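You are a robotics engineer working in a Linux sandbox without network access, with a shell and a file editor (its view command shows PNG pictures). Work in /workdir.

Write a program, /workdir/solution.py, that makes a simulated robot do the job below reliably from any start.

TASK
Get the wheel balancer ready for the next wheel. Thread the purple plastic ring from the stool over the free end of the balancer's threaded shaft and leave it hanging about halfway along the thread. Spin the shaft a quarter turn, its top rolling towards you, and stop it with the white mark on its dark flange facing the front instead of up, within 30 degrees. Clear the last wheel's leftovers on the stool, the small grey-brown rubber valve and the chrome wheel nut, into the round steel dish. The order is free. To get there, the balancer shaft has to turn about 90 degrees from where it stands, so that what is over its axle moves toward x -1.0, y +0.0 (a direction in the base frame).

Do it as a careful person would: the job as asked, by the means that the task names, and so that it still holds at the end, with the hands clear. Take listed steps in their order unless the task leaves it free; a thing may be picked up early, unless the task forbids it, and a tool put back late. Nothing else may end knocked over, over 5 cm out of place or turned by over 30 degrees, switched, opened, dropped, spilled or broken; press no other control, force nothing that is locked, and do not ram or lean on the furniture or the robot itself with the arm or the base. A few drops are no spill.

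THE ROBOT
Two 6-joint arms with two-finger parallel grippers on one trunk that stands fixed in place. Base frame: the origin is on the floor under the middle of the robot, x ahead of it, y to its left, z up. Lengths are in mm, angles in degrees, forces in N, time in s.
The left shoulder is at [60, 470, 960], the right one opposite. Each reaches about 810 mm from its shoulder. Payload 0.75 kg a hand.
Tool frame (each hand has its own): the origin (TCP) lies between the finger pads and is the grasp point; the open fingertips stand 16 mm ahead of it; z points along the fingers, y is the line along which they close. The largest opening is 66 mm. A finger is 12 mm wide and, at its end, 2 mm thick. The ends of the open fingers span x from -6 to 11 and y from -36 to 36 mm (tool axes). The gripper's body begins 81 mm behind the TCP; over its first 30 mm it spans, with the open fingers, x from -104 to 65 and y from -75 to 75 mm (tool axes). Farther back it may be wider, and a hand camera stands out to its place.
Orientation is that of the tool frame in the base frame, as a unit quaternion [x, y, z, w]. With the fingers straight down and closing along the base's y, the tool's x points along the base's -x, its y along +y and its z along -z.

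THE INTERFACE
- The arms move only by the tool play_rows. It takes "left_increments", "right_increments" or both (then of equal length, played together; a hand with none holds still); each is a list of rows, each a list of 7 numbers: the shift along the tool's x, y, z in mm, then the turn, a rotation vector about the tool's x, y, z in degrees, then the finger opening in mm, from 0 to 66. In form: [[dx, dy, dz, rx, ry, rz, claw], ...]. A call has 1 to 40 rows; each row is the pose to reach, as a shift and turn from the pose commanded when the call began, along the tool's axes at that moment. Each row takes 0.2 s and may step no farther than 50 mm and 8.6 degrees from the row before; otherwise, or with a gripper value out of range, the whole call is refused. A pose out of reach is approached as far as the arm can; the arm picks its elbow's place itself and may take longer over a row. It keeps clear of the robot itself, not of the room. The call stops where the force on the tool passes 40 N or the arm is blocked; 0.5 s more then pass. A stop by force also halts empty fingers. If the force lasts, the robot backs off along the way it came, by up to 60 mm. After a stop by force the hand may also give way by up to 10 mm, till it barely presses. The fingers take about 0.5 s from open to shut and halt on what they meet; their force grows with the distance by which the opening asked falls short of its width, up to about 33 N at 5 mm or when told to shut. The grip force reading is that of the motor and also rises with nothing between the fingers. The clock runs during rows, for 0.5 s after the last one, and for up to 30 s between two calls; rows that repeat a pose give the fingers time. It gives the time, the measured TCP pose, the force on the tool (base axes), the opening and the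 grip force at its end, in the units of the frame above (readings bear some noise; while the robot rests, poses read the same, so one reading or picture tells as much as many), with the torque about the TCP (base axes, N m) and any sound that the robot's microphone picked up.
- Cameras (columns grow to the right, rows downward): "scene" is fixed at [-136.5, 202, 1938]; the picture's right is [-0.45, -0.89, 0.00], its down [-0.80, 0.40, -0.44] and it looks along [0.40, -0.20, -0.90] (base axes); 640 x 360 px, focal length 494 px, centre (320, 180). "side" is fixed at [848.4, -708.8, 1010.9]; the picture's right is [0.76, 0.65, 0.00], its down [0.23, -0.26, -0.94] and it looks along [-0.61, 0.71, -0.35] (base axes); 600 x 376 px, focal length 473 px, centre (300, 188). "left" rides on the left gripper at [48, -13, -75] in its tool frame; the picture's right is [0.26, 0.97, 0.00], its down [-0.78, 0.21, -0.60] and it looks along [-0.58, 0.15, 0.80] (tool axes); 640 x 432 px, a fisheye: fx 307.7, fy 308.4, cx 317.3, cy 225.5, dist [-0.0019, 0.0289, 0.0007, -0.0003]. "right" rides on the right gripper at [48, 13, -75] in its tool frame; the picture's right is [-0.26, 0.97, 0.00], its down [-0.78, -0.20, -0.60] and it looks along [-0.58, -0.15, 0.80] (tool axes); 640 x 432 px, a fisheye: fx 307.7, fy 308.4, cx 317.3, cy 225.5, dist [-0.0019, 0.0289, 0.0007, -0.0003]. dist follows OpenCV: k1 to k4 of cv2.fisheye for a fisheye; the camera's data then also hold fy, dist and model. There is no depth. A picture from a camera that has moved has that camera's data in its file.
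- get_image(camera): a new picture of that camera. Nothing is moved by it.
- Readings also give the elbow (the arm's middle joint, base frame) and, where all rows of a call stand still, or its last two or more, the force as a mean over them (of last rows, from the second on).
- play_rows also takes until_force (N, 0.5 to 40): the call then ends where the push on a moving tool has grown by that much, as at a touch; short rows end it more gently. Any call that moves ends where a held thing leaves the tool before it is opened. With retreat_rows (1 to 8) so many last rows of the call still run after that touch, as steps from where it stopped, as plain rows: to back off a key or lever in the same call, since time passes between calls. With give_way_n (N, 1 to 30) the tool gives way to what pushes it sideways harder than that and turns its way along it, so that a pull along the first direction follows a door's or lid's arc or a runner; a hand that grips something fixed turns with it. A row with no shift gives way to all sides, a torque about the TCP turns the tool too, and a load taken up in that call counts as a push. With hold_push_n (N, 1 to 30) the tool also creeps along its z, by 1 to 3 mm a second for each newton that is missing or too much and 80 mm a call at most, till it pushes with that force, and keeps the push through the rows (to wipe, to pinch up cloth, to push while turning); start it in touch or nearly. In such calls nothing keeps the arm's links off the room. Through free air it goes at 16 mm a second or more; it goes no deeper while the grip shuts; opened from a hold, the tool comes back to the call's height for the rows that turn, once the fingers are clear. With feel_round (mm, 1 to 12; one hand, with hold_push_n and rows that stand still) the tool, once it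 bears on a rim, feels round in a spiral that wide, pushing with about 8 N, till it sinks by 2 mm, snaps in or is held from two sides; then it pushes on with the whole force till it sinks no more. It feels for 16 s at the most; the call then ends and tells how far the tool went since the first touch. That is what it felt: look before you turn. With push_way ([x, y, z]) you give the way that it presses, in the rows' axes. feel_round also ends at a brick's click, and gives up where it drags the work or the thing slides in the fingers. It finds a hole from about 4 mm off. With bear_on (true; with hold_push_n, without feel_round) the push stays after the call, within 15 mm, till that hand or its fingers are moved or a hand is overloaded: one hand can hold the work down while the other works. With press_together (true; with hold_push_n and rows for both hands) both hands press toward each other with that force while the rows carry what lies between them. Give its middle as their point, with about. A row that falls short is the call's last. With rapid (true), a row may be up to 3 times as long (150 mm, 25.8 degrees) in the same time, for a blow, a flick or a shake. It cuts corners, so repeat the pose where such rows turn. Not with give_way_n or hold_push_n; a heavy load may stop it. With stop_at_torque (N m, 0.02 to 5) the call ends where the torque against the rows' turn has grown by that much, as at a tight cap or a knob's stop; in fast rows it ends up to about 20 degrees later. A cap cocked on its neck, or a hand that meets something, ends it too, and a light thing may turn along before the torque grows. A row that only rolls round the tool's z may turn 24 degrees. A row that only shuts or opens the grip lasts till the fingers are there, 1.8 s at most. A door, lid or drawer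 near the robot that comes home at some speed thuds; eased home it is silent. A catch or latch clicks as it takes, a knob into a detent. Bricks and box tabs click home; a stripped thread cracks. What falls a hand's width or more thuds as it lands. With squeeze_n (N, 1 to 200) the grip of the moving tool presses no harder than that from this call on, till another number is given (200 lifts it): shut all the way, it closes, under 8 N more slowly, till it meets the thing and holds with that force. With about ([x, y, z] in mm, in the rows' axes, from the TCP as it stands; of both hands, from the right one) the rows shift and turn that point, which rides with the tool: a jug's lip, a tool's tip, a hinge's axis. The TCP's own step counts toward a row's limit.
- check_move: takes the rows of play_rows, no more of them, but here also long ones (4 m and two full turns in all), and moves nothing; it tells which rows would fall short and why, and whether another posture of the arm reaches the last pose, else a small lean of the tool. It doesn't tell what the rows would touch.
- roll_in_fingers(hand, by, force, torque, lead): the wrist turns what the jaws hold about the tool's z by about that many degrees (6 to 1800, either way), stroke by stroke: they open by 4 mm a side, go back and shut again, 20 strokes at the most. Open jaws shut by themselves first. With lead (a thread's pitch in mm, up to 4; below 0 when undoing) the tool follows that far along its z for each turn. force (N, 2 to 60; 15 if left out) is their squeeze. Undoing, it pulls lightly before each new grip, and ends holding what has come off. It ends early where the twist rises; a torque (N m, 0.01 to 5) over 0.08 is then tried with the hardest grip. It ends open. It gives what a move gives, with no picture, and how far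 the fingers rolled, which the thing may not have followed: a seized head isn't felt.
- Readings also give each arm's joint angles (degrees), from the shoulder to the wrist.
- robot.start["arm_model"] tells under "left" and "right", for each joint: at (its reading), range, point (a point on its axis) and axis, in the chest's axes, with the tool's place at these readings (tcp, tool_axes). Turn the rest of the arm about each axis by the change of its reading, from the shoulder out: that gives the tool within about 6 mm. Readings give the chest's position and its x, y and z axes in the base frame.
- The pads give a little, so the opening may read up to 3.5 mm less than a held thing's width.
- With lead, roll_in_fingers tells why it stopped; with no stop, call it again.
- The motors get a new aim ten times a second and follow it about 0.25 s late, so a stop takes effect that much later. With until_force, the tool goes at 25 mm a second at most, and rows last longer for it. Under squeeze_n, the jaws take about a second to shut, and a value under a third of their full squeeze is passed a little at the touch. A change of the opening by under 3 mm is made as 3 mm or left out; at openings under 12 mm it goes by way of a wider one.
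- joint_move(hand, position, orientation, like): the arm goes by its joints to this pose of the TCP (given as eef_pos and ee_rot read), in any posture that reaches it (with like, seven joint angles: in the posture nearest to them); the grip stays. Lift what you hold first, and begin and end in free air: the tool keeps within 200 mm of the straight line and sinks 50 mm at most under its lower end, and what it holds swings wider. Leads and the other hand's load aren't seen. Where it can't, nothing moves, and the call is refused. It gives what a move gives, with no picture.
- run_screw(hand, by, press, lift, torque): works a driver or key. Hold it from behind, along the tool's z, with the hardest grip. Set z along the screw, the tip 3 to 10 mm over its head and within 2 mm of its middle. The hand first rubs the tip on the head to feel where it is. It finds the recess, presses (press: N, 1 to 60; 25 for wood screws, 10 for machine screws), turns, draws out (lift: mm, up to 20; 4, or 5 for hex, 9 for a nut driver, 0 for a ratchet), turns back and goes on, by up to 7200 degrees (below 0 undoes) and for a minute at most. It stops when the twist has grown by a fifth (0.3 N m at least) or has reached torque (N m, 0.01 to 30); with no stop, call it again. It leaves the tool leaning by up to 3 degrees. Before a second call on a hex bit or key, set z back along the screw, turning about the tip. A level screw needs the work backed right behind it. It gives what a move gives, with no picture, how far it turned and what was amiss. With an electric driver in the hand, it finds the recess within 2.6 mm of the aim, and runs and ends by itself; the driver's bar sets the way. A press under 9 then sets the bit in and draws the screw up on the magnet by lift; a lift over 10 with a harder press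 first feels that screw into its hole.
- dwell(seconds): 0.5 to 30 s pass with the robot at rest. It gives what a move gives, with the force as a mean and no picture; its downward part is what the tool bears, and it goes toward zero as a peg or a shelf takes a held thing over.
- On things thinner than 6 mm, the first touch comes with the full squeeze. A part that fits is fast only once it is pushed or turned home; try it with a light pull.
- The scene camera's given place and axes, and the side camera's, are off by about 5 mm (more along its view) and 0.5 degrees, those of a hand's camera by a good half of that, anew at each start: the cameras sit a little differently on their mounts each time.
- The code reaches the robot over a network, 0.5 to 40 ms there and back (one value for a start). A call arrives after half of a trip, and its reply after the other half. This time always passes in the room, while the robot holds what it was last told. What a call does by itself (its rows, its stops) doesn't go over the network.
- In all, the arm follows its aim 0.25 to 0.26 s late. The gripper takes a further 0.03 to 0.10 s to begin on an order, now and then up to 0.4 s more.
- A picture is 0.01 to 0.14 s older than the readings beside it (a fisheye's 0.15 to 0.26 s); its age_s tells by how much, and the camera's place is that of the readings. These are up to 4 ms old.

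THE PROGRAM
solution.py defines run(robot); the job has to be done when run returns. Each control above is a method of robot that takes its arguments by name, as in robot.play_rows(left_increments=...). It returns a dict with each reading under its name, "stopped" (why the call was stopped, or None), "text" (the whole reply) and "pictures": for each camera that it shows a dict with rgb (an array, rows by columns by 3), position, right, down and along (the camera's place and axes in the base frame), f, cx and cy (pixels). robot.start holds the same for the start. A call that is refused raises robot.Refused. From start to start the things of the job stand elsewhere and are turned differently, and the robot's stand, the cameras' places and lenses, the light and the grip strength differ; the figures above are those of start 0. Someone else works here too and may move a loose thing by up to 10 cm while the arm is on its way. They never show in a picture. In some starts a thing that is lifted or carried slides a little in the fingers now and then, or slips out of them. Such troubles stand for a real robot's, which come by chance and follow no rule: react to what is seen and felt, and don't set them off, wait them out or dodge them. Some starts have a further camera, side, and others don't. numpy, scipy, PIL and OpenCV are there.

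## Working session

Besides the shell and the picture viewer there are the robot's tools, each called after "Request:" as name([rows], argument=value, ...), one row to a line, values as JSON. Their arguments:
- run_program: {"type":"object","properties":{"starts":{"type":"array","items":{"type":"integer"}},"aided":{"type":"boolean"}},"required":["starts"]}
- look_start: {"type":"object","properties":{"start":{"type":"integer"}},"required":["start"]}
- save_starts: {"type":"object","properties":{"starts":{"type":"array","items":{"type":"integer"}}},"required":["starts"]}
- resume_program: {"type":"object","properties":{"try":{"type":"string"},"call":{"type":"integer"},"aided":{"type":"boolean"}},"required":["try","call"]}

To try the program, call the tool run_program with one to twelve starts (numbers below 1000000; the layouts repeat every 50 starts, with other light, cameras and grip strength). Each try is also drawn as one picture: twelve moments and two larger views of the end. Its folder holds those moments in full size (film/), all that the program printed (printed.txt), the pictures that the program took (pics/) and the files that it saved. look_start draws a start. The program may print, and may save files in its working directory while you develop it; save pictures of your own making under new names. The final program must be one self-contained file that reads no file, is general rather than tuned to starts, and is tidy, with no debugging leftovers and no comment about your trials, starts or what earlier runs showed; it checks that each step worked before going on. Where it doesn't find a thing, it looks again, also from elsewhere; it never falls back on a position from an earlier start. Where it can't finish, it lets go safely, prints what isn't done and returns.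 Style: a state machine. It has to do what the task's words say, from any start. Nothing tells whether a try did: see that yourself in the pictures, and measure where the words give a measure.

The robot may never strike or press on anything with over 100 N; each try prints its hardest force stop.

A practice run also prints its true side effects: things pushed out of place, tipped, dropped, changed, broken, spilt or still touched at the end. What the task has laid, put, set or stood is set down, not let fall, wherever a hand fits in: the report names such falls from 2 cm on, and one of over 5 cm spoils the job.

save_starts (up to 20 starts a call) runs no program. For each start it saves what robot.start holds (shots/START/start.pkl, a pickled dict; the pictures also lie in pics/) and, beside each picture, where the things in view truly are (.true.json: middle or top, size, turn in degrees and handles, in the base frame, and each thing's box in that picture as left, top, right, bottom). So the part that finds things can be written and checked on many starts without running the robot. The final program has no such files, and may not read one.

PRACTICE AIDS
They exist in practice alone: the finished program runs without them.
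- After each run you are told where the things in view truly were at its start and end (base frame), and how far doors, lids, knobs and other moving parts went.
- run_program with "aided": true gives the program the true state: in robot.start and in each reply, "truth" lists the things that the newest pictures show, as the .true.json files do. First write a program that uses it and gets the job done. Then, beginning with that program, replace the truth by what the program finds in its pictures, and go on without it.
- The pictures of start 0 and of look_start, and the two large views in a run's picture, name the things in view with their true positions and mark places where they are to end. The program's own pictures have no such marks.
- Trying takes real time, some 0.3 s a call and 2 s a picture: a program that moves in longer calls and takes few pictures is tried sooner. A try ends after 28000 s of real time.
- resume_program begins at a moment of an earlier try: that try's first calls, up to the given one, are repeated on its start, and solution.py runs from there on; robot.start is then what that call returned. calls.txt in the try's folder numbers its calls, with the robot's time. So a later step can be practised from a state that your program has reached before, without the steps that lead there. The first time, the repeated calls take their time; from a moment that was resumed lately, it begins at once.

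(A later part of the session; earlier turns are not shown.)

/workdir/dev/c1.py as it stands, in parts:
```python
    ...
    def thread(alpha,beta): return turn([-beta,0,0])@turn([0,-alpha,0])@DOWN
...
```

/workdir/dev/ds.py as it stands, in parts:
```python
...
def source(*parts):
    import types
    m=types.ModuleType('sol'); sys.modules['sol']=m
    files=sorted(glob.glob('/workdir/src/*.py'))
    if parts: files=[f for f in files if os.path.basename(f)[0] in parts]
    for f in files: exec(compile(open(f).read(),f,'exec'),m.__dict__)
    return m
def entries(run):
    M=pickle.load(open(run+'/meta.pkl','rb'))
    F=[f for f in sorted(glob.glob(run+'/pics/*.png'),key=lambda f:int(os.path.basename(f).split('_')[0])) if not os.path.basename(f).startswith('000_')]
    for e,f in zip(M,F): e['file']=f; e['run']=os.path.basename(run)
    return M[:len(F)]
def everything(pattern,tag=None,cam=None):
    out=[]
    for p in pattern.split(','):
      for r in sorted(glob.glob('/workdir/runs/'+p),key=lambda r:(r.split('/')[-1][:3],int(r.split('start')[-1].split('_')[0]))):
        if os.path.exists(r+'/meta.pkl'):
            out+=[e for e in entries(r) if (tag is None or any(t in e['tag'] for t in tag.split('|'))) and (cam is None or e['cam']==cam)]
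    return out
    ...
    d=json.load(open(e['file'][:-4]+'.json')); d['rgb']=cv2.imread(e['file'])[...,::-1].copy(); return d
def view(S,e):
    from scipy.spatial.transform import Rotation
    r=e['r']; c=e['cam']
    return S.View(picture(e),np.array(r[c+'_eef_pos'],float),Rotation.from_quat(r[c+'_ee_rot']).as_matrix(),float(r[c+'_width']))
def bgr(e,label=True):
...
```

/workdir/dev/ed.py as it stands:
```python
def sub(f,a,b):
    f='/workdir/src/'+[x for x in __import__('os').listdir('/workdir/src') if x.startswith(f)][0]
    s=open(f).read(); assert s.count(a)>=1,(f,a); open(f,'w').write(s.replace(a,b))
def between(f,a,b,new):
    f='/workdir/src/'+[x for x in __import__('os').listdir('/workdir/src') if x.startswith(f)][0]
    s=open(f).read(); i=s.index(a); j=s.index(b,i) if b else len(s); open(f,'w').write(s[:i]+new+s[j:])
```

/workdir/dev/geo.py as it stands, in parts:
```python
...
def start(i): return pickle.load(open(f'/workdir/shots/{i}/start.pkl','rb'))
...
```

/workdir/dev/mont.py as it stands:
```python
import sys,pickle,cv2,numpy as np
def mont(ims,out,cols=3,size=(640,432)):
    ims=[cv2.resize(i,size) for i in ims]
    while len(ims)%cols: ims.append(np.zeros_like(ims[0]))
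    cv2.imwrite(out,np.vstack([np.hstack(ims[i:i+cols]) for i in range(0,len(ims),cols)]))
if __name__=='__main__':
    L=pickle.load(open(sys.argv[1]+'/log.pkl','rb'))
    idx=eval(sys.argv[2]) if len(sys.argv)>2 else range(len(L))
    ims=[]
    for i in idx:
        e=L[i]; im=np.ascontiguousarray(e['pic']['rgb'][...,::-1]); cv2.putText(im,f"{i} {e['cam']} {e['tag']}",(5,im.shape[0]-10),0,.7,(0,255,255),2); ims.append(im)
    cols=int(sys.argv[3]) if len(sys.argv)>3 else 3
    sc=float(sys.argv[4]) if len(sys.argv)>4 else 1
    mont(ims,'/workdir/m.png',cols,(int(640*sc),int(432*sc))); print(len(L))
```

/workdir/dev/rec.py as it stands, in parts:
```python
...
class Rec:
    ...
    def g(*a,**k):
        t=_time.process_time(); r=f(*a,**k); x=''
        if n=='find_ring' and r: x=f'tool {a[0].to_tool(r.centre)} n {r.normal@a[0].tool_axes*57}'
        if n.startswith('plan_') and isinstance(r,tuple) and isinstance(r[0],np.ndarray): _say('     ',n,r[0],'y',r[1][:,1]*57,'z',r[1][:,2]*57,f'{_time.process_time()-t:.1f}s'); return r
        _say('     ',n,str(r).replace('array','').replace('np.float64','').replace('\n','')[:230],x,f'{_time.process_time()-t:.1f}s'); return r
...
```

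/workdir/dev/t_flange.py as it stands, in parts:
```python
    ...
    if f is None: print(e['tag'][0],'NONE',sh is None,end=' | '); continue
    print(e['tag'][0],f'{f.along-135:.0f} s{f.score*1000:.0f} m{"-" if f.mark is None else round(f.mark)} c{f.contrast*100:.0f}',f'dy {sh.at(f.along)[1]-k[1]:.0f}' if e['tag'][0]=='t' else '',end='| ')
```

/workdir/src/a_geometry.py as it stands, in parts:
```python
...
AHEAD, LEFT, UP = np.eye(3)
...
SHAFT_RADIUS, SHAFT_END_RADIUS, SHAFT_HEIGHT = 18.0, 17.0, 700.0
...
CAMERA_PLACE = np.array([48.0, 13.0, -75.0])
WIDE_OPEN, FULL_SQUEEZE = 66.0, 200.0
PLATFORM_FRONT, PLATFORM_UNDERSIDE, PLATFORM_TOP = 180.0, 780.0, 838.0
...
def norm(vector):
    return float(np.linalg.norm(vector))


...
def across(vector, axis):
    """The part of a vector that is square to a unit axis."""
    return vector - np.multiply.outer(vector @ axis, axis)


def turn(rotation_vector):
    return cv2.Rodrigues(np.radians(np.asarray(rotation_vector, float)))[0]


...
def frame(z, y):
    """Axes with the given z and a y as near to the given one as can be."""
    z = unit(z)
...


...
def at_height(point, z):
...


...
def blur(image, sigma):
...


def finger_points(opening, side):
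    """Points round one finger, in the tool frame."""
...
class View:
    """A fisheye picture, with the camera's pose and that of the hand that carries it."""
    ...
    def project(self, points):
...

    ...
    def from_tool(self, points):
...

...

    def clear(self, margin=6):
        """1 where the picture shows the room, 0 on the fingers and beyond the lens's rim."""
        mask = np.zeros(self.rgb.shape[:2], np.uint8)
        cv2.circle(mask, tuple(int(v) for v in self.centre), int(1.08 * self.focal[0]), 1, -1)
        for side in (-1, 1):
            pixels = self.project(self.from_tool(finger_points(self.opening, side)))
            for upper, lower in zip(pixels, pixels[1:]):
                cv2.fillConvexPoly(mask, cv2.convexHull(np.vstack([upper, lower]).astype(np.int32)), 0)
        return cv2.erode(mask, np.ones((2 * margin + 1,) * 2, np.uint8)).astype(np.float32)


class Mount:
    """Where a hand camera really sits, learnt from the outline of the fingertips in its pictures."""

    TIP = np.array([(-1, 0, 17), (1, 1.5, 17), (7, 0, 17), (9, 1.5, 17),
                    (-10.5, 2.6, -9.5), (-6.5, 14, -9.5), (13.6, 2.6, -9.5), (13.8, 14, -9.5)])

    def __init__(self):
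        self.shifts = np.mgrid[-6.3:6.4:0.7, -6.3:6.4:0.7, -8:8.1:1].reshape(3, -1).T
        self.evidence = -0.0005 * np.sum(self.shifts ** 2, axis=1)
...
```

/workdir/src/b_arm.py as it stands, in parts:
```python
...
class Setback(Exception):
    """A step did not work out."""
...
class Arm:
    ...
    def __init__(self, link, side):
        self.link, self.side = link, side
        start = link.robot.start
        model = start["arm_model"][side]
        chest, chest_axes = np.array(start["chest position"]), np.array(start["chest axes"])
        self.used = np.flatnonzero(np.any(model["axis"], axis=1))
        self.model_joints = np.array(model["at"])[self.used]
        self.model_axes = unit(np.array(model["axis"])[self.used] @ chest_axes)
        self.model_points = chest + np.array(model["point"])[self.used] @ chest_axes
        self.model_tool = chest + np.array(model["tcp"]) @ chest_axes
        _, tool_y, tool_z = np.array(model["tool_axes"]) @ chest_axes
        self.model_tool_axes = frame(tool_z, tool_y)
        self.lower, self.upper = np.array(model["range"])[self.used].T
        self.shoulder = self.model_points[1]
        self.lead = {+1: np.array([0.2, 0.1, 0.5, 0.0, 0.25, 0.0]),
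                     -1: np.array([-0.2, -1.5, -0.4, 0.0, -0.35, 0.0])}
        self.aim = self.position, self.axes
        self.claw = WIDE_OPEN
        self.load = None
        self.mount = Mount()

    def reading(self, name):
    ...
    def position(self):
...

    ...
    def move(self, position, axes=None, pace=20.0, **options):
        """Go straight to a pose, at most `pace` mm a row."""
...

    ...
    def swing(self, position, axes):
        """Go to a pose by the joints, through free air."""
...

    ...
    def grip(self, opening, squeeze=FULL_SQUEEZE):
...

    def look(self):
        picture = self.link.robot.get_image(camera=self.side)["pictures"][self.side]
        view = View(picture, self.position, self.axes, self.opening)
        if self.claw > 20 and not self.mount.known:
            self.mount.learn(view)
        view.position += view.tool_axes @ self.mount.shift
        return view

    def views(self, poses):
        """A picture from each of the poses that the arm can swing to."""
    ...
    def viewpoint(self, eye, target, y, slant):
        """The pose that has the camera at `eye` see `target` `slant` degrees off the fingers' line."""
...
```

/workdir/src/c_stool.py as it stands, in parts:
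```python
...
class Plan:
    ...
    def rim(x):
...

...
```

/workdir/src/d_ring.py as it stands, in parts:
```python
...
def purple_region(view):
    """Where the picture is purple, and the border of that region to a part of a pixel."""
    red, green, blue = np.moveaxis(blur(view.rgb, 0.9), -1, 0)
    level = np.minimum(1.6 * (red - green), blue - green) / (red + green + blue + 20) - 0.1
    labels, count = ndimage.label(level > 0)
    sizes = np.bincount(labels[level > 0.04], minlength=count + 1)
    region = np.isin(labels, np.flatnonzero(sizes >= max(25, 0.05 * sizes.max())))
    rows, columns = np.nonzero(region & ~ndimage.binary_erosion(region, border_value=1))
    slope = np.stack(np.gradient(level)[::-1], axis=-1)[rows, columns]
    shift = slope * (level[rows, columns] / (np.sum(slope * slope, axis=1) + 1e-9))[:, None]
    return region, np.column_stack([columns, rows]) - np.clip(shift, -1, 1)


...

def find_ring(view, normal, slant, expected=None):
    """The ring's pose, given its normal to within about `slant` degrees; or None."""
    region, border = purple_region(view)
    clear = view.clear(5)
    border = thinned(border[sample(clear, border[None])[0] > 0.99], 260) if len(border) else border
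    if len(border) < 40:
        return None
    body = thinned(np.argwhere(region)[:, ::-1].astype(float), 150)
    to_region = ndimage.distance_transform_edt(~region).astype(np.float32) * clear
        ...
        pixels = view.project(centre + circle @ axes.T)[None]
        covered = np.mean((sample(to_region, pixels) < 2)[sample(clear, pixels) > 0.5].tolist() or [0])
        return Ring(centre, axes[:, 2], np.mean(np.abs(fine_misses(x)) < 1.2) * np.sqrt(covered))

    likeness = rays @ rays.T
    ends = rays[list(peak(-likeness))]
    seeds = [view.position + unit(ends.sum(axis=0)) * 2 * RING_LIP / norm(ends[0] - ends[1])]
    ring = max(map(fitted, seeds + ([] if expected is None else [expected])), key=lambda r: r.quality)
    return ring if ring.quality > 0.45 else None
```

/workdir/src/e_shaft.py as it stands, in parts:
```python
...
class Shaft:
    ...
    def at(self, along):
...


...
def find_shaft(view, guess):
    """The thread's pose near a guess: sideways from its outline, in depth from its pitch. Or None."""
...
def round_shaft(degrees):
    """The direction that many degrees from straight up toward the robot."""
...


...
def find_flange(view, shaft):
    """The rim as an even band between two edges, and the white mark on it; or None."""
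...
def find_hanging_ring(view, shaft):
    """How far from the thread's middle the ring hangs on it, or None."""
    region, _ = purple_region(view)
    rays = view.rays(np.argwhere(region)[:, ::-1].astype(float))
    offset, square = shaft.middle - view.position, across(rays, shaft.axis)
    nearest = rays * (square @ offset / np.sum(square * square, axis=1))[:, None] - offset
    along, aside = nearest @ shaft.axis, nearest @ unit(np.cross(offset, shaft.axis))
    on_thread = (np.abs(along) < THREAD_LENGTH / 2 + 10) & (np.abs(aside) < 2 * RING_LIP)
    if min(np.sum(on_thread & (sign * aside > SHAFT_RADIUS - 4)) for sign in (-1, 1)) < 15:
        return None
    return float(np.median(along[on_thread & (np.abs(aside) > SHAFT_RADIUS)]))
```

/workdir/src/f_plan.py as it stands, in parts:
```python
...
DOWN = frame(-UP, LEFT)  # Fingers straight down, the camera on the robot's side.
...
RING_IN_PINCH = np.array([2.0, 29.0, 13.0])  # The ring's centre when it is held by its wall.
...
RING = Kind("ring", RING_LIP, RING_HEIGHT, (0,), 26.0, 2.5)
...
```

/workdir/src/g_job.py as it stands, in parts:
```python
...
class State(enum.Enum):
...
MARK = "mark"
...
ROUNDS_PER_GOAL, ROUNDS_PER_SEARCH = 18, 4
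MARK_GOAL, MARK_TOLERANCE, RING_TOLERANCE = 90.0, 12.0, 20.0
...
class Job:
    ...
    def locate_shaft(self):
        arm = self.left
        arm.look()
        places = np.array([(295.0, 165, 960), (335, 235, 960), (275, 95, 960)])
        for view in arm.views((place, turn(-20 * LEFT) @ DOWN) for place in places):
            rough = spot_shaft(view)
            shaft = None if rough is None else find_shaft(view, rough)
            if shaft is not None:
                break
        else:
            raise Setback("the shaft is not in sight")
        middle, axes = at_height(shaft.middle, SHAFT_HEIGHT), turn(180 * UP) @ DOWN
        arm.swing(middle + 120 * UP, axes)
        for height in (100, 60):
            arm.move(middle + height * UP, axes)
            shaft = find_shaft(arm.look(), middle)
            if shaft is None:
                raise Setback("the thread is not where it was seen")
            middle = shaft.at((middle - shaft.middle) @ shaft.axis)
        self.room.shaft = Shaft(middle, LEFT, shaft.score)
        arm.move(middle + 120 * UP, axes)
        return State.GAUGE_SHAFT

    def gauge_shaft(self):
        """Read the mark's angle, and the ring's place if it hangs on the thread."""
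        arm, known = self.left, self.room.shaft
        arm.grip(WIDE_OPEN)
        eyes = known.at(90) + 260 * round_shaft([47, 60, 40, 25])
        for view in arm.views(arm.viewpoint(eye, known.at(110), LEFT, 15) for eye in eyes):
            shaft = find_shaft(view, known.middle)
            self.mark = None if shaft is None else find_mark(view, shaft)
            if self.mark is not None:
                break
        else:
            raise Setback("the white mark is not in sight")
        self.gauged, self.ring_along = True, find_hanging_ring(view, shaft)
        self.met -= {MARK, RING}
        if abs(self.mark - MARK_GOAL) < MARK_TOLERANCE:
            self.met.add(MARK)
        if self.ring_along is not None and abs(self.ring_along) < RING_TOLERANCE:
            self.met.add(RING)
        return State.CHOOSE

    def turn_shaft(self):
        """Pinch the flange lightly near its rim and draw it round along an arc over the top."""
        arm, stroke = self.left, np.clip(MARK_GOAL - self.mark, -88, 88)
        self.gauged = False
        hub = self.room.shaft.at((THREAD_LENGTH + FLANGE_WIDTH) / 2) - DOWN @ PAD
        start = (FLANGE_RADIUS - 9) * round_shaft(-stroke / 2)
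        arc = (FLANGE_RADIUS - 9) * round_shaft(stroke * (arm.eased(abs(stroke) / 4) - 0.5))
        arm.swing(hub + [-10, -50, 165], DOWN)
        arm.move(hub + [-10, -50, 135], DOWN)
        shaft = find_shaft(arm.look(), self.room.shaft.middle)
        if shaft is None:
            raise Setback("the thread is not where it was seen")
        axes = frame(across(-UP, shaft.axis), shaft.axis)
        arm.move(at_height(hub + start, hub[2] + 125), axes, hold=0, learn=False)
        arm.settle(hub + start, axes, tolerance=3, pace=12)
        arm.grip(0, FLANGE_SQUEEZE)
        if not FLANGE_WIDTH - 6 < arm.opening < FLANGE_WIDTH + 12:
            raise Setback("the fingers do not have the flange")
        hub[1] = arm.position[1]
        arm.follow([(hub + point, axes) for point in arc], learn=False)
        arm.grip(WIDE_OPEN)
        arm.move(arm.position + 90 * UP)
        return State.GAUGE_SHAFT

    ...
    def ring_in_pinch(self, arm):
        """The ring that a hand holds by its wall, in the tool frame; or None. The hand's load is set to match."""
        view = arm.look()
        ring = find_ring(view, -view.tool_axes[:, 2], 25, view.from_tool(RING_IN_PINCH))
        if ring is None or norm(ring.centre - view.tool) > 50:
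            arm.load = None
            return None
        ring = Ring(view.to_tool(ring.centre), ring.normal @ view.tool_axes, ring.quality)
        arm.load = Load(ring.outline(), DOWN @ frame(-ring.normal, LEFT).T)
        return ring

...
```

```bash
cd /workdir; cat > dev/t_col2.py <<'E'
import sys,re; sys.path.insert(0,'/workdir/dev')
from ds import *
S=source()
from collections import defaultdict
D=defaultdict(list)
for e in everything('019_start8[0-7],018_start7[4-6]'):
    v=view(S,e)
    m=np.zeros(v.rgb.shape[:2],np.uint8); cv2.circle(m,(317,225),320,1,-1)
    fing=cv2.erode(((v.clear(0)==0)&(m>0)).astype(np.uint8),np.ones((15,15)))>0
    f=v.rgb[fing].mean(0); g=np.median((v.rgb[fing]+1)/(v.rgb[fing][:,1:2]+1),axis=0)
    D[e['run'],e['cam']].append([f[0]/f[1],f[2]/f[1],g[0],g[2],f[1]/100])
for k,a in D.items():
    a=np.array(a)*100; print(k,len(a),'first',a[0],'min',a.min(0),'max',a.max(0))
E
python3 dev/t_col2.py; cat dev/t_valve.py dev/t_lying4.py; ls dev
```

```text
('019_start80', 'left') 12 first [ 97.5 104.2  97.9 103.3  50.7] min [ 97.1 100.   97.6 100.   35.2] max [ 99.4 104.9  99.6 103.7  65.8]
('019_start80', 'right') 21 first [ 99.7 103.9 100.  102.9  41.1] min [ 99.7  98.9 100.  100.   30.7] max [102.8 103.9 102.3 102.9  65.5]
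('019_start81', 'left') 29 first [102.3 100.9 102.8 100.   37.6] min [101.4  98.1 101.4  97.9  27.1] max [102.9 102.2 102.9 100.   55.5]
('019_start81', 'right') 25 first [ 93.4 108.2  93.9 105.6  51.2] min [ 93.2 103.7  93.5 103.5  32.8] max [ 96.3 110.5  95.3 106.9  69. ]
('019_start82', 'left') 11 first [101.4 102.8 102.1 102.4  32.1] min [100.6  99.4 101.6 100.   30.5] max [103.2 103.5 103.1 102.6  55.1]
('019_start82', 'right') 20 first [ 96.7 107.4  97.  106.2  37.1] min [ 96.6 103.7  97.  103.3  22.8] max [ 99.1 110.  100.  106.3  64.9]
('019_start83', 'left') 11 first [100.6 100.3 100.  100.   38.8] min [ 99.6  96.9 100.   96.9  33.8] max [101.9 101.2 102.2 100.   56.6]
('019_start83', 'right') 21 first [ 99.3 103.1 100.  102.3  47.3] min [ 99.2  99.4 100.  100.   33.8] max [101.6 106.3 101.8 102.3  92.6]
('019_start84', 'left') 12 first [ 92.7 107.   93.5 105.7  38.5] min [ 91.5 102.3  92.1 102.5  35.2] max [ 95.6 108.1  94.6 106.5  56.8]
('019_start84', 'right') 41 first [ 94.1 107.1  94.7 105.9  45.9] min [ 94.1 103.5  94.6 103.7  31.5] max [ 97.9 108.1  96.2 105.9  74.9]
('019_start85', 'left') 12 first [ 96.9 102.4  97.4 102.   48.5] min [ 96.5  99.4  97.  100.   40.2] max [ 99.  102.7  98.1 102.4  73.4]
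('019_start85', 'right') 34 first [ 96.6 104.4  97.4 103.4  58.9] min [ 96.6 100.9  96.8 100.   31.6] max [ 99.4 106.1  99.6 105.   82.1]
('019_start86', 'left') 11 first [104.2  99.7 104.8 100.   51.7] min [103.6  96.7 104.3  96.6  33.6] max [105.6 100.1 105.4 100.   71.1]
('019_start86', 'right') 23 first [ 96.8 108.1  97.4 106.5  52.6] min [ 96.1 101.8  97.4 104.2  40.4] max [100.8 113.8 100.  108.1  84.4]
('019_start87', 'left') 7 first [ 95.  106.6  95.5 105.6  46.3] min [ 94.  102.9  94.9 103.2  36. ] max [ 97.4 107.8  96.1 106.1  58.7]
('019_start87', 'right') 57 first [ 86.2 111.9  86.7 110.6  38.1] min [ 85.2 105.3  85.7 106.4  25. ] max [ 90.4 117.   89.3 113.3  68.5]
('018_start74', 'left') 11 first [ 99.2 101.6 100.  100.   44. ] min [ 98.4  97.7 100.   97.3  36.7] max [100.9 102.9 100.  100.   62.6]
('018_start74', 'right') 24 first [ 97.7 103.   98.  102.2  45.3] min [97.7 98.3 98.  97.8 30. ] max [101.9 105.3 100.  102.2  74.1]
('018_start75', 'left') 18 first [ 95.7 105.1  96.  104.4  70.7] min [ 94.8 102.2  95.5 102.5  41.6] max [ 97.1 105.9  96.3 104.8  78.2]
('018_start75', 'right') 21 first [ 95.4 107.   96.3 105.7  58.2] min [ 95.4 101.7  95.2 102.7  33.3] max [ 99.4 107.3 100.  106.5  83.9]
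('018_start76', 'left') 16 first [ 97.9 104.5  98.6 103.3  44.7] min [ 97.3 100.2  97.8 100.   30.3] max [100.1 105.4 100.  103.8  68.5]
('018_start76', 'right') 55 first [ 97.5 106.3  97.8 105.1  36.9] min [ 97.5 100.7  97.8 100.   29.6] max [102.4 107.9 101.9 105.8  64.1]
import sys; sys.path.insert(0,'/workdir/dev')
from ds import *
from multiprocessing import Pool
cv2.setNumThreads(1)
S=source()
E=[e for e in everything(sys.argv[1],'pick valve','right') if 'perished snap-in valve' in e['truth'] and 'mount' in e]
def one(e):
    v=view(S,e); v.position+=v.tool_axes@e['mount']
    t=e['truth']['perished snap-in valve']; c=np.array(t['centre'])
    s=S.find_valve(v,S.at_height(c,635),45,lambda p:np.linalg.norm((p-c)[...,:2],axis=-1)<45)
    a=(np.degrees(np.arctan2(s.axis[1],s.axis[0]))-t['yaw']-90+180)%360-180
    return dict(run=e['run'],f=os.path.basename(e['file'])[:3],tilt=t['tilt'],a=a,d=(s.centre-c)@v.tool_axes,score=s.score,e=e,s=s,z=c[2])
with Pool(2) as p: R=[r for r in p.map(one,E) if r['z']<648 and (r['tilt']<20 or r['tilt']>150)]
for r in R:
    if r['tilt']>150: r['a']=(r['a']+90)%180-90
A=np.array([r['a'] for r in R]); print(len(R),'axis err pct',np.percentile(np.abs(A),[50,80,90,95,100]),'lateral',np.percentile([abs(r['d'][1]) for r in R],[50,80,90,95,100]),'score',100*np.percentile([r['score'] for r in R],[0,2,5,50]))
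ims=[]
for r in sorted(R,key=lambda r:-abs(r['a']))[:24]:
    e=r['e']; v=view(S,e); v.position+=v.tool_axes@e['mount']; s=r['s']
    p=S.Plan(v,s.centre+9*S.UP,44,0.4); im=np.clip(255*(p.rgb[...,::-1]/255)**.7,0,255).astype(np.uint8).copy()
    for k in (-22,22): cv2.circle(im,(int(110+k*s.axis[1]/.4),int(110+k*s.axis[0]/.4)),3,(0,0,255) if k>0 else (0,255,0),-1)
    cv2.putText(im,f"{r['run'][1:3]}_{r['run'][9:]} {r['f']} a{r['a']:.0f} t{r['tilt']} {r['score']:.2f}",(2,12),0,.42,(0,255,255),1); ims.append(im)
mont(ims,'/workdir/m.png',8,(221,221))
import sys; sys.path.insert(0,'/workdir/dev')
from ds import *
S=source()
R=pickle.load(open('/tmp/R.pkl','rb'))
Q=[r for r in R if eval(sys.argv[1])]
print(len(Q)); ims=[]
for r in S.thinned(np.array(Q),int(sys.argv[2])):
    e=r['e']; v=view(S,e); v.position+=v.tool_axes@e['mount']; im=bgr(e,False)
    u=v.project(r['c']+[0,0,11]); cv2.circle(im,tuple(int(x) for x in u),22,(0,255,0),1)
    x,y=np.clip(u.astype(int),[110,110],[530,322]); im=im[y-110:y+110,x-110:x+110].copy()
    cv2.putText(im,f"{r['run'][1:3]}_{r['run'][9:]} {r['f']} {r['score']:.2f} {r['st']:.2f} {r['kind'][0]}",(2,12),0,.42,(0,255,255),1); ims.append(im)
mont(ims,'/workdir/m.png',8,(220,220))
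base.py
c1.py
ds.py
e1.py
e2.py
e3.py
ed.py
geo.py
kin.py
lib0.py
lib1.py
mont.py
rec.py
ring0.py
t_col.py
t_col2.py
t_crop.py
t_dish.py
t_dish2.py
t_end.py
t_finger.py
t_finger2.py
t_flange.py
t_lead.py
t_line.py
t_lying.py
t_lying2.py
t_lying3.py
t_lying4.py
t_mark.py
t_mount.py
t_mount2.py
t_plan.py
t_poses.py
t_poses2.py
t_poses3.py
t_ring.py
t_ringstat.py
t_shaft.py
t_stool.py
t_stool2.py
t_strip.py
t_things.py
t_things2.py
t_unwrap.py
t_valve.py
t_y.py
x1.py
x2.py
x_drop.py
```

```bash
cd /workdir; python3 - <<'E'
import sys; sys.path.insert(0,'dev')
from ed import *
between('a','    def clear(self, margin=6):','class Mount:','''    def fingers(self):
        mask = np.zeros(self.rgb.shape[:2], np.uint8)
        for side in (-1, 1):
            pixels = self.project(self.from_tool(finger_points(self.opening, side)))
            for upper, lower in zip(pixels, pixels[1:]):
                cv2.fillConvexPoly(mask, cv2.convexHull(np.vstack([upper, lower]).astype(np.int32)), 1)
        return mask

    def clear(self, margin=6):
        """1 where the picture shows the room, 0 on the fingers and beyond the lens's rim."""
        mask = np.zeros(self.rgb.shape[:2], np.uint8)
        cv2.circle(mask, tuple(int(v) for v in self.centre), int(1.08 * self.focal[0]), 1, -1)
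        return cv2.erode(mask & ~self.fingers(), np.ones((2 * margin + 1,) * 2, np.uint8)).astype(np.float32)

    def colour_cast(self):
        """The camera's gain in each colour, read off the grey fingers."""
        colours = blur(self.rgb, 3)[self.fingers() > 0]
        colours = colours[colours[:, 1] > 15]
        return np.median(colours / colours[:, 1:2], axis=0) / FINGER_COLOUR


''')
sub('a','''WIDE_OPEN, FULL_SQUEEZE''','''FINGER_COLOUR = np.array([0.975, 1.0, 1.045], np.float32)
WIDE_OPEN, FULL_SQUEEZE''')
sub('b','''        self.mount = Mount()
''','''        self.mount, self.colour_cast = Mount(), None
''')
sub('b','''        if self.claw > 20 and not self.mount.known:''','''        if self.colour_cast is None:
            self.colour_cast = view.colour_cast()
        view.rgb = view.rgb / self.colour_cast
        if self.claw > 20 and not self.mount.known:''')
s=open('dev/ds.py').read()
s=s.replace('''def view(S,e):
    from scipy.spatial.transform import Rotation
    r=e['r']; c=e['cam']
    return S.View(''','''_cast={}
def view(S,e):
    v=raw(S,e); k=e['run'],e['cam']
    if os.environ.get('NOWB'): return v
    if k not in _cast: _cast[k]=raw(S,[x for x in entries('/workdir/runs/'+e['run']) if x['cam']==e['cam']][0]).colour_cast()
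    v.rgb=v.rgb/_cast[k]; return v
def raw(S,e):
    from scipy.spatial.transform import Rotation
    r=e['r']; c=e['cam']
    return S.View(''')
open('dev/ds.py','w').write(s)
E
cat > dev/t_col3.py <<'E'
import sys,re; sys.path.insert(0,'/workdir/dev')
from ds import *
from scipy.spatial.transform import Rotation
S=source(); rows=[]
for i in range(50):
    s=pickle.load(open(f'/workdir/shots/{i}/start.pkl','rb'))
    for c in ('right','left'):
        v=S.View(s['pictures'][c],np.array(s[c+'_eef_pos']),Rotation.from_quat(s[c+'_ee_rot']).as_matrix(),s[c+'_width']); k=v.colour_cast()
        r,g,b=np.moveaxis(S.blur(v.rgb/k,0.9),-1,0); lev=np.minimum(1.6*(r-g),b-g)/(r+g+b+20)
        core=cv2.erode((lev>0.07).astype(np.uint8),np.ones((3,3)))>0
        if core.sum()>40: rows.append((*k,np.median(lev[core]),np.percentile(lev[core],90)))
print(np.percentile(np.array(rows)*100,[0,5,50,95,100],axis=0),v.rgb.dtype,k.dtype)
E
python3 dev/t_col3.py; cat dev/t_lying3.py; echo; NOWB=1 python3 dev/t_valve.py '01[4-8]_*';  python3 dev/t_valve.py '01[4-8]_*'
```

```text
[[ 85.6 100.   93.7  13.4  14.9]
 [ 94.6 100.   94.9  14.   15.4]
 [ 99.8 100.   99.1  15.4  17.7]
 [104.1 100.  104.4  16.8  20.1]
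 [105.1 100.  107.6  17.6  21.2]] float32 float32
import sys; sys.path.insert(0,'/workdir/dev')
from ds import *
from multiprocessing import Pool
cv2.setNumThreads(1)
S=source()
E=everything(sys.argv[1],'survey|pick','right')
ST={e['run']:e['truth']['workshop stool'] for e in E if 'workshop stool' in e['truth']}
for e in E:
    if e['run'] in ST: e['truth']['workshop stool']=ST[e['run']]
print({e['run'] for e in E}-set(ST))
def one(e):
    v=view(S,e); v.position+=v.tool_axes@e['mount']
    T=e['truth']; n=T['chrome wheel nut']; c=np.array(n['centre'])
    room=S.Room(); T=dict(T)
    if 'workshop stool' not in T:
        return None
    if 'survey' in e['tag']:
        st=S.find_stool(v)
        if st is None: return None
        d=S.find_dish(v,st)
        if d is None: return None
        off=st-S.at_height(T['workshop stool']['centre'],635); centre,reach=st,174
    else:
        st=S.at_height(T['workshop stool']['centre'],635); d=S.at_height(T['steel parts dish']['centre'],635); off=0*st
        centre=S.at_height(v.tool+v.tool_axes[:,2]*(v.tool[2]-645),635); reach=75
    room.stool,room.dish=st,d
    al=lambda p: room.on_bare_seat(p)&(np.linalg.norm((p-centre)[...,:2],axis=-1)<reach)
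    s=S.find_lying_nut(v,centre,reach,al); a=S.find_standing_nut(v,centre,reach,al)
    c=c+off
    onseat=c[2]>600 and al(c)
    kind=('lying' if n['tilt']>45 else 'standing') if onseat else 'none'
    dv=S.norm((s.centre-off-np.array(T['perished snap-in valve']['centre']))[:2])
    return dict(run=e['run'],f=os.path.basename(e['file'])[:3],tag=e['tag'][:4],kind=kind,score=s.score,st=a.score,err=S.norm((s.centre-c)[:2]),dv=dv,ang=np.degrees(np.arctan2(s.axis[1],s.axis[0])),yaw=n['yaw'],r=S.norm((s.centre-st)[:2]),dd=S.norm((s.centre-d)[:2]),e=e,c=s.centre)
with Pool(os.cpu_count()) as p: R=[r for r in p.map(one,E) if r]
pickle.dump(R,open('/tmp/R.pkl','wb'))
for tag in ('surv','pick'):
  for kind in ('lying','standing','none'):
    Q=[r for r in R if r['tag']==tag and r['kind']==kind]
    hit=[r for r in Q if r['err']<25]; valve=[r for r in Q if r['err']>=25 and r['dv']<25]; other=[r for r in Q if r['err']>=25 and r['dv']>=25]
    f=lambda L,k='score': (len(L),(100*np.percentile([r[k] for r in L],[0,10,50,90,100])).round(1) if L else '')
    print(tag,kind,'hit',f(hit),'valve',f(valve),'other',f(other),'standing score',f(Q,'st')[1])
import itertools
for k,g in itertools.groupby([r for r in R if r['kind']=='lying' and r['err']<25],key=lambda r:(r['run'],r['yaw'])):
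    print(k,[int(r['ang']) for r in g])

127 axis err pct [  4.    6.    9.4  10.  149. ] lateral [ 1.5  2.6  3.5  4.4 11.1] score [ 8.5 60.7 61.2 65.3]
127 axis err pct [  4.    6.    9.4  10.  149. ] lateral [ 1.5  2.6  3.5  4.4 11.1] score [ 8.9 60.6 61.3 65.4]
```

```bash
cd /workdir; cp src/d_ring.py /tmp/d_old.py; python3 - <<'E'
import sys; sys.path.insert(0,'dev')
from ed import *
sub('d','(red + green + blue + 20) - 0.1','(red + green + blue + 20) - 0.085')
sub('d','labels[level > 0.04]','labels[level > 0.03]')
E
cat > dev/t_ring2.py <<'E'
import sys,re; sys.path.insert(0,'/workdir/dev')
from ds import *
from multiprocessing import Pool
cv2.setNumThreads(1)
S=source(); O=source(); exec(open('/tmp/d_old.py').read(),O.__dict__)
E=[e for e in everything(sys.argv[1],'survey_stool ring|pick ring|offer|take_ring|line_up') if not ('84' in e['run'] or '87' in e['run']) or int(os.path.basename(e['file'])[:3])<100]
def one(e):
    out=[]
    for M,v in ((O,raw(O,e)),(S,view(S,e))):
        v.position+=v.tool_axes@e['mount']; t=e['tag']
        if 'surv' in t or 'pick' in t: n,sl=S.UP,6
        elif 'offer' in t: n,sl=-v.tool_axes[:,2],25
        elif 'take' in t: n,sl=-v.tool_axes[:,1],15
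        else: n,sl=-S.LEFT,15
        r=M.find_ring(v,n,sl); out.append(None if r is None else (r.centre,r.quality,v.position,v.tool_axes))
    return e['run'],e['tag'],out
with Pool(2) as p: R=p.map(one,E)
for t in ('surv','pick','offer','take','line'):
    Q=[r for r in R if t in r[1]]; B=[r[2] for r in Q if r[2][0] and r[2][1]]
    print(t,len(Q),'none old/new',sum(r[2][0] is None for r in Q),[r[0] for r in Q if r[2][1] is None],'q old',np.percentile([b[0][1] for b in B],[0,10,50])*100,'new',np.percentile([b[1][1] for b in B],[0,10,50])*100,'shift',np.percentile([S.norm(b[0][0]-b[1][0]) for b in B],[50,90,100]),'mean',np.median([(b[1][0]-b[0][0])@b[0][3] for b in B],axis=0))
E
time python3 dev/t_ring2.py '018_*,019_*'
```

```text
surv 58 none old/new 24 ['018_start75', '018_start76', '019_start80', '019_start82', '019_start83', '019_start85', '019_start86', '019_start90'] q old [ 98.1 100.  100. ] new [100. 100. 100.] shift [0.4 2.2 7.3] mean [ 0.  -0.   0.1]
pick 46 none old/new 0 [] q old [76.2 93.3 98.8] new [94.6 97.3 99.4] shift [0.1 0.4 1. ] mean [ 0. -0. -0.]
offer 38 none old/new 0 [] q old [48.  64.9 78.3] new [46.2 64.4 81.8] shift [ 1.7  7.7 11.3] mean [-0.  -0.  -0.1]
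take 79 none old/new 0 [] q old [63.8 80.2 91.2] new [73.5 83.4 92.3] shift [ 1.1  5.1 11.9] mean [ 0.2 -0.1 -0.6]
line 95 none old/new 0 [] q old [58.3 68.4 78.8] new [51.6 66.6 76.2] shift [0.7 2.6 4.3] mean [-0.  0. -0.]
real	1m1.558s
user	1m57.747s
sys	0m1.808s
```

```bash
cd /workdir; NOWB=1 python3 dev/t_lying3.py '016_*,018_*'; python3 dev/t_lying3.py '016_*,018_*'
```

```text
set()
surv lying hit (6, array([ 9.1,  9.5, 14.1, 18.8, 18.8])) valve (0, '') other (2, array([1.6, 1.7, 2.2, 2.7, 2.8])) standing score [16.8 20.9 26.6 28.2 28.9]
surv standing hit (45, array([ 1.9,  3.6,  8. , 13.3, 15. ])) valve (0, '') other (12, array([1.6, 1.9, 3.8, 4.4, 4.8])) standing score [ 18.6  81.7 107.5 148.5 173.4]
surv none hit (0, '') valve (0, '') other (23, array([1.2, 1.6, 2.2, 3.1, 4. ])) standing score [13.9 18.7 28.2 33.4 39.6]
pick lying hit (15, array([11.4, 12.5, 15.9, 18. , 18.3])) valve (0, '') other (0, '') standing score [12.  16.9 19.2 25.9 28.3]
pick standing hit (36, array([-7.3, -2.4,  2.7,  6. , 12.2])) valve (0, '') other (12, array([-0.4,  0.4,  1.7,  2.8,  4.1])) standing score [ 10.   97.7 119.9 153.6 198.6]
pick none hit (0, '') valve (35, array([-7.5, -6.3, -5.1,  0.7,  2. ])) other (48, array([-7.9, -5.1, -0.1,  2. ,  3.4])) standing score [11.5 14.2 22.3 31.1 34.9]
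('016_start12', 11.0) [102, 102, 102]
('016_start13', 121.0) [29, 36, 36, 36, 36]
('016_start17', 73.0) [168, 162, 162]
('016_start18', 138.0) [59, 54, 54, 54]
('016_start19', 68.0) [156, 156, 156]
('016_start20', -50.0) [48, 48, 48]
set()
surv lying hit (6, array([ 9.4,  9.8, 14.2, 17.2, 18.7])) valve (0, '') other (2, array([2.1, 2.1, 2.3, 2.4, 2.5])) standing score [16.8 20.9 26.5 28.3 28.9]
surv standing hit (47, array([ 2. ,  3.6,  8.9, 13.7, 15.3])) valve (0, '') other (10, array([1.6, 1.7, 3.3, 4.1, 4.6])) standing score [ 18.6  81.6 107.7 147.8 173.2]
surv none hit (0, '') valve (0, '') other (23, array([1.3, 1.6, 2.2, 3.4, 4.1])) standing score [13.9 18.6 28.  33.2 39.4]
pick lying hit (15, array([10.7, 11.6, 14.2, 16.7, 16.9])) valve (0, '') other (0, '') standing score [12.1 16.8 19.2 25.7 28.1]
pick standing hit (36, array([-4.7, -1.1,  2.2,  5.8, 13.2])) valve (0, '') other (12, array([-0.4,  0.4,  1.7,  3. ,  4.1])) standing score [ 10.1  97.1 119.9 154.1 198.4]
pick none hit (0, '') valve (34, array([-6.1, -6. , -5. , -3.6, -0.5])) other (49, array([-7.4, -5.1, -0. ,  2.6,  4.3])) standing score [11.5 14.2 22.3 31.1 34.9]
('016_start12', 11.0) [102, 102, 102]
('016_start13', 121.0) [24, 36, 36, 36, 36]
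('016_start17', 73.0) [168, 162, 162]
('016_start18', 138.0) [59, 54, 54, 54]
('016_start19', 68.0) [156, 156, 156]
('016_start20', -50.0) [48, 48, 48]
```

```bash
cd /workdir; cat > /tmp/p.py <<'E'
import sys; sys.path.insert(0,'dev')
from ed import *
sub('e','''    if min(np.sum(on_thread & (sign * aside > SHAFT_RADIUS - 4)) for sign in (-1, 1)) < 15:
        return None
    return float(np.median(along[on_thread & (np.abs(aside) > SHAFT_RADIUS)]))''','''    if min(np.sum(on_thread & (np.abs(aside - side) < 5)) for side in (-8, 8)) < 15:
        return None
    return float(np.median(along[on_thread & (np.abs(aside) > SHAFT_RADIUS - 4)]))''')
sub('e','''    """How far from the thread's middle the ring hangs on it, or None."""''','''    """How far from the thread's middle the ring hangs, or None if it does not pass in front of the thread."""''')
between('g','        middle, axes = at_height(shaft.middle, SHAFT_HEIGHT)','    def turn_shaft','''        middle, axes = at_height(shaft.middle, SHAFT_HEIGHT), turn(180 * UP) @ DOWN
        lengthwise = [middle[1]]
        arm.swing(middle + 120 * UP, axes)
        for height in (100, 60):
            arm.move(middle + height * UP, axes)
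            shaft = find_shaft(arm.look(), middle)
            if shaft is None:
                raise Setback("the thread is not where it was seen")
            lengthwise.append(shaft.middle[1])
            middle = shaft.at(np.median(lengthwise) - shaft.middle[1])
        self.room.shaft = Shaft(middle, LEFT, shaft.score)
        arm.move(middle + 120 * UP, axes)
        return State.GAUGE_SHAFT

    def see_shaft(self, view):
        """The thread and the flange, or None for each that is not seen."""
        shaft = find_shaft(view, self.room.shaft.middle)
        return shaft, None if shaft is None else find_flange(view, shaft)

    def gauge_shaft(self):
        """Read the mark's angle, and the ring's place if it hangs on the thread."""
        arm, known = self.left, self.room.shaft
        self.mark = self.ring_along = None
        self.met -= {MARK, RING}
        arm.grip(WIDE_OPEN)
        eyes = known.at(90) + 260 * round_shaft([47, 30, 60, 10])
        for view in arm.views(arm.viewpoint(eye, known.at(110), LEFT, 15) for eye in eyes):
            shaft, flange = self.see_shaft(view)
            if flange is not None:
                self.mark = flange.mark if self.mark is None else self.mark
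                self.ring_along = find_hanging_ring(view, shaft) if self.ring_along is None else self.ring_along
            if self.mark is not None and (self.ring_along is not None or self.entry is None):
                break
        if self.ring_along is not None and abs(self.ring_along) < RING_TOLERANCE:
            self.met.add(RING)
        if self.mark is not None and abs(self.mark - MARK_GOAL) < MARK_TOLERANCE:
            self.met.add(MARK)
        if self.mark is None and self.goal is MARK:
            self.rounds[MARK] += ROUNDS_PER_SEARCH
            raise Setback("the white mark is not in sight")
        self.gauged = True
        return State.CHOOSE

''')
sub('g','''        shaft = find_shaft(arm.look(), self.room.shaft.middle)
        if shaft is None:
            raise Setback("the thread is not where it was seen")
        axes = frame(across(-UP, shaft.axis), shaft.axis)
''','''        shaft, flange = self.see_shaft(arm.look())
        if flange is None:
            raise Setback("the flange is not where it was seen")
        hub[1] = arm.position[1] + (shaft.at(flange.along) - arm.position) @ shaft.axis
        axes = frame(across(-UP, shaft.axis), shaft.axis)
''')
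sub('d','def find_ring(view, normal, slant, expected=None):','def find_ring(view, normal, slant, expected=None, least_quality=0.45):')
sub('d','ring.quality > 0.45','ring.quality > least_quality')
sub('g','view.from_tool(RING_IN_PINCH))','view.from_tool(RING_IN_PINCH), least_quality=0.25)')
E
python3 /tmp/p.py; sed -i 's/sh.at(f.along)\[1\]-k\[1\]/e["r"]["left_eef_pos"][1]+(sh.at(f.along)-e["r"]["left_eef_pos"])@sh.axis-k[1]/' dev/t_flange.py; python3 dev/t_flange.py '01[4-9]_*' | grep -o "dy [-0-9]*" | tr -d 'dy' | tr '\n' ' '
cat > dev/t_hang.py <<'E'
import sys,re; sys.path.insert(0,'/workdir/dev')
from ds import *
S=source()
for e in everything(sys.argv[1],'gauge_shaft ring','left'):
    L=open('/workdir/runs/'+e['run']+'/log.txt').read()
    m=re.findall(r'find_shaft Shaft\(middle=\(\[([^\]]*)\]',L); p=np.array([[float(v) for v in k.split(',')] for k in m[:3]])
    v=view(S,e); v.position+=v.tool_axes@e['mount']; sh=S.find_shaft(v,np.median(p,axis=0)); a=S.find_hanging_ring(v,sh)
    print(e['run'][1:3],e['run'][9:],None if a is None else round(a),end=' | ')
print(sum(S.find_hanging_ring(view(S,e),S.find_shaft(view(S,e),np.array([e['r']['left_eef_pos'][0]+120,e['r']['left_eef_pos'][1]-90,700])) or S.Shaft(np.zeros(3),S.LEFT,0)) is not None for e in everything(sys.argv[1],'gauge_shaft mark','left')))
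E
echo; python3 dev/t_hang.py '01[4-9]_*'
```

```text
 1  1  -3  3  -1  1  0  -0  4  -0  1  1  1  1  0  -2  -1  2  1  -1  5  1  1  -0  1  -0  2  -0  2                    2  1  -3  2  -1  1  -1  2  1  2 
14 0 -11 | 14 1 -2 | 14 3 -6 | 14 8 1 | 14 9 -13 | 14 10 -13 | 14 11 -11 | 17 57 None | 17 62 -6 | 17 63 -8 | 17 64 -15 | 17 65 -5 | 17 66 -4 | 17 71 -22 | 17 72 -3 | 17 73 0 | 17 74 -12 | 18 57 -3 | 18 66 -5 | 18 74 -10 | 18 75 -9 | 18 76 -3 | 18 77 -5 | 18 78 1 | 18 79 -9 | 19 80 -2 | 19 81 None | 19 81 -1 | 19 82 -7 | 19 83 -12 | 19 84 -12 | 19 85 -4 | 19 86 -15 | 19 88 -12 | 19 89 -6 | 19 90 -21 | 19 91 -5 | 0
```

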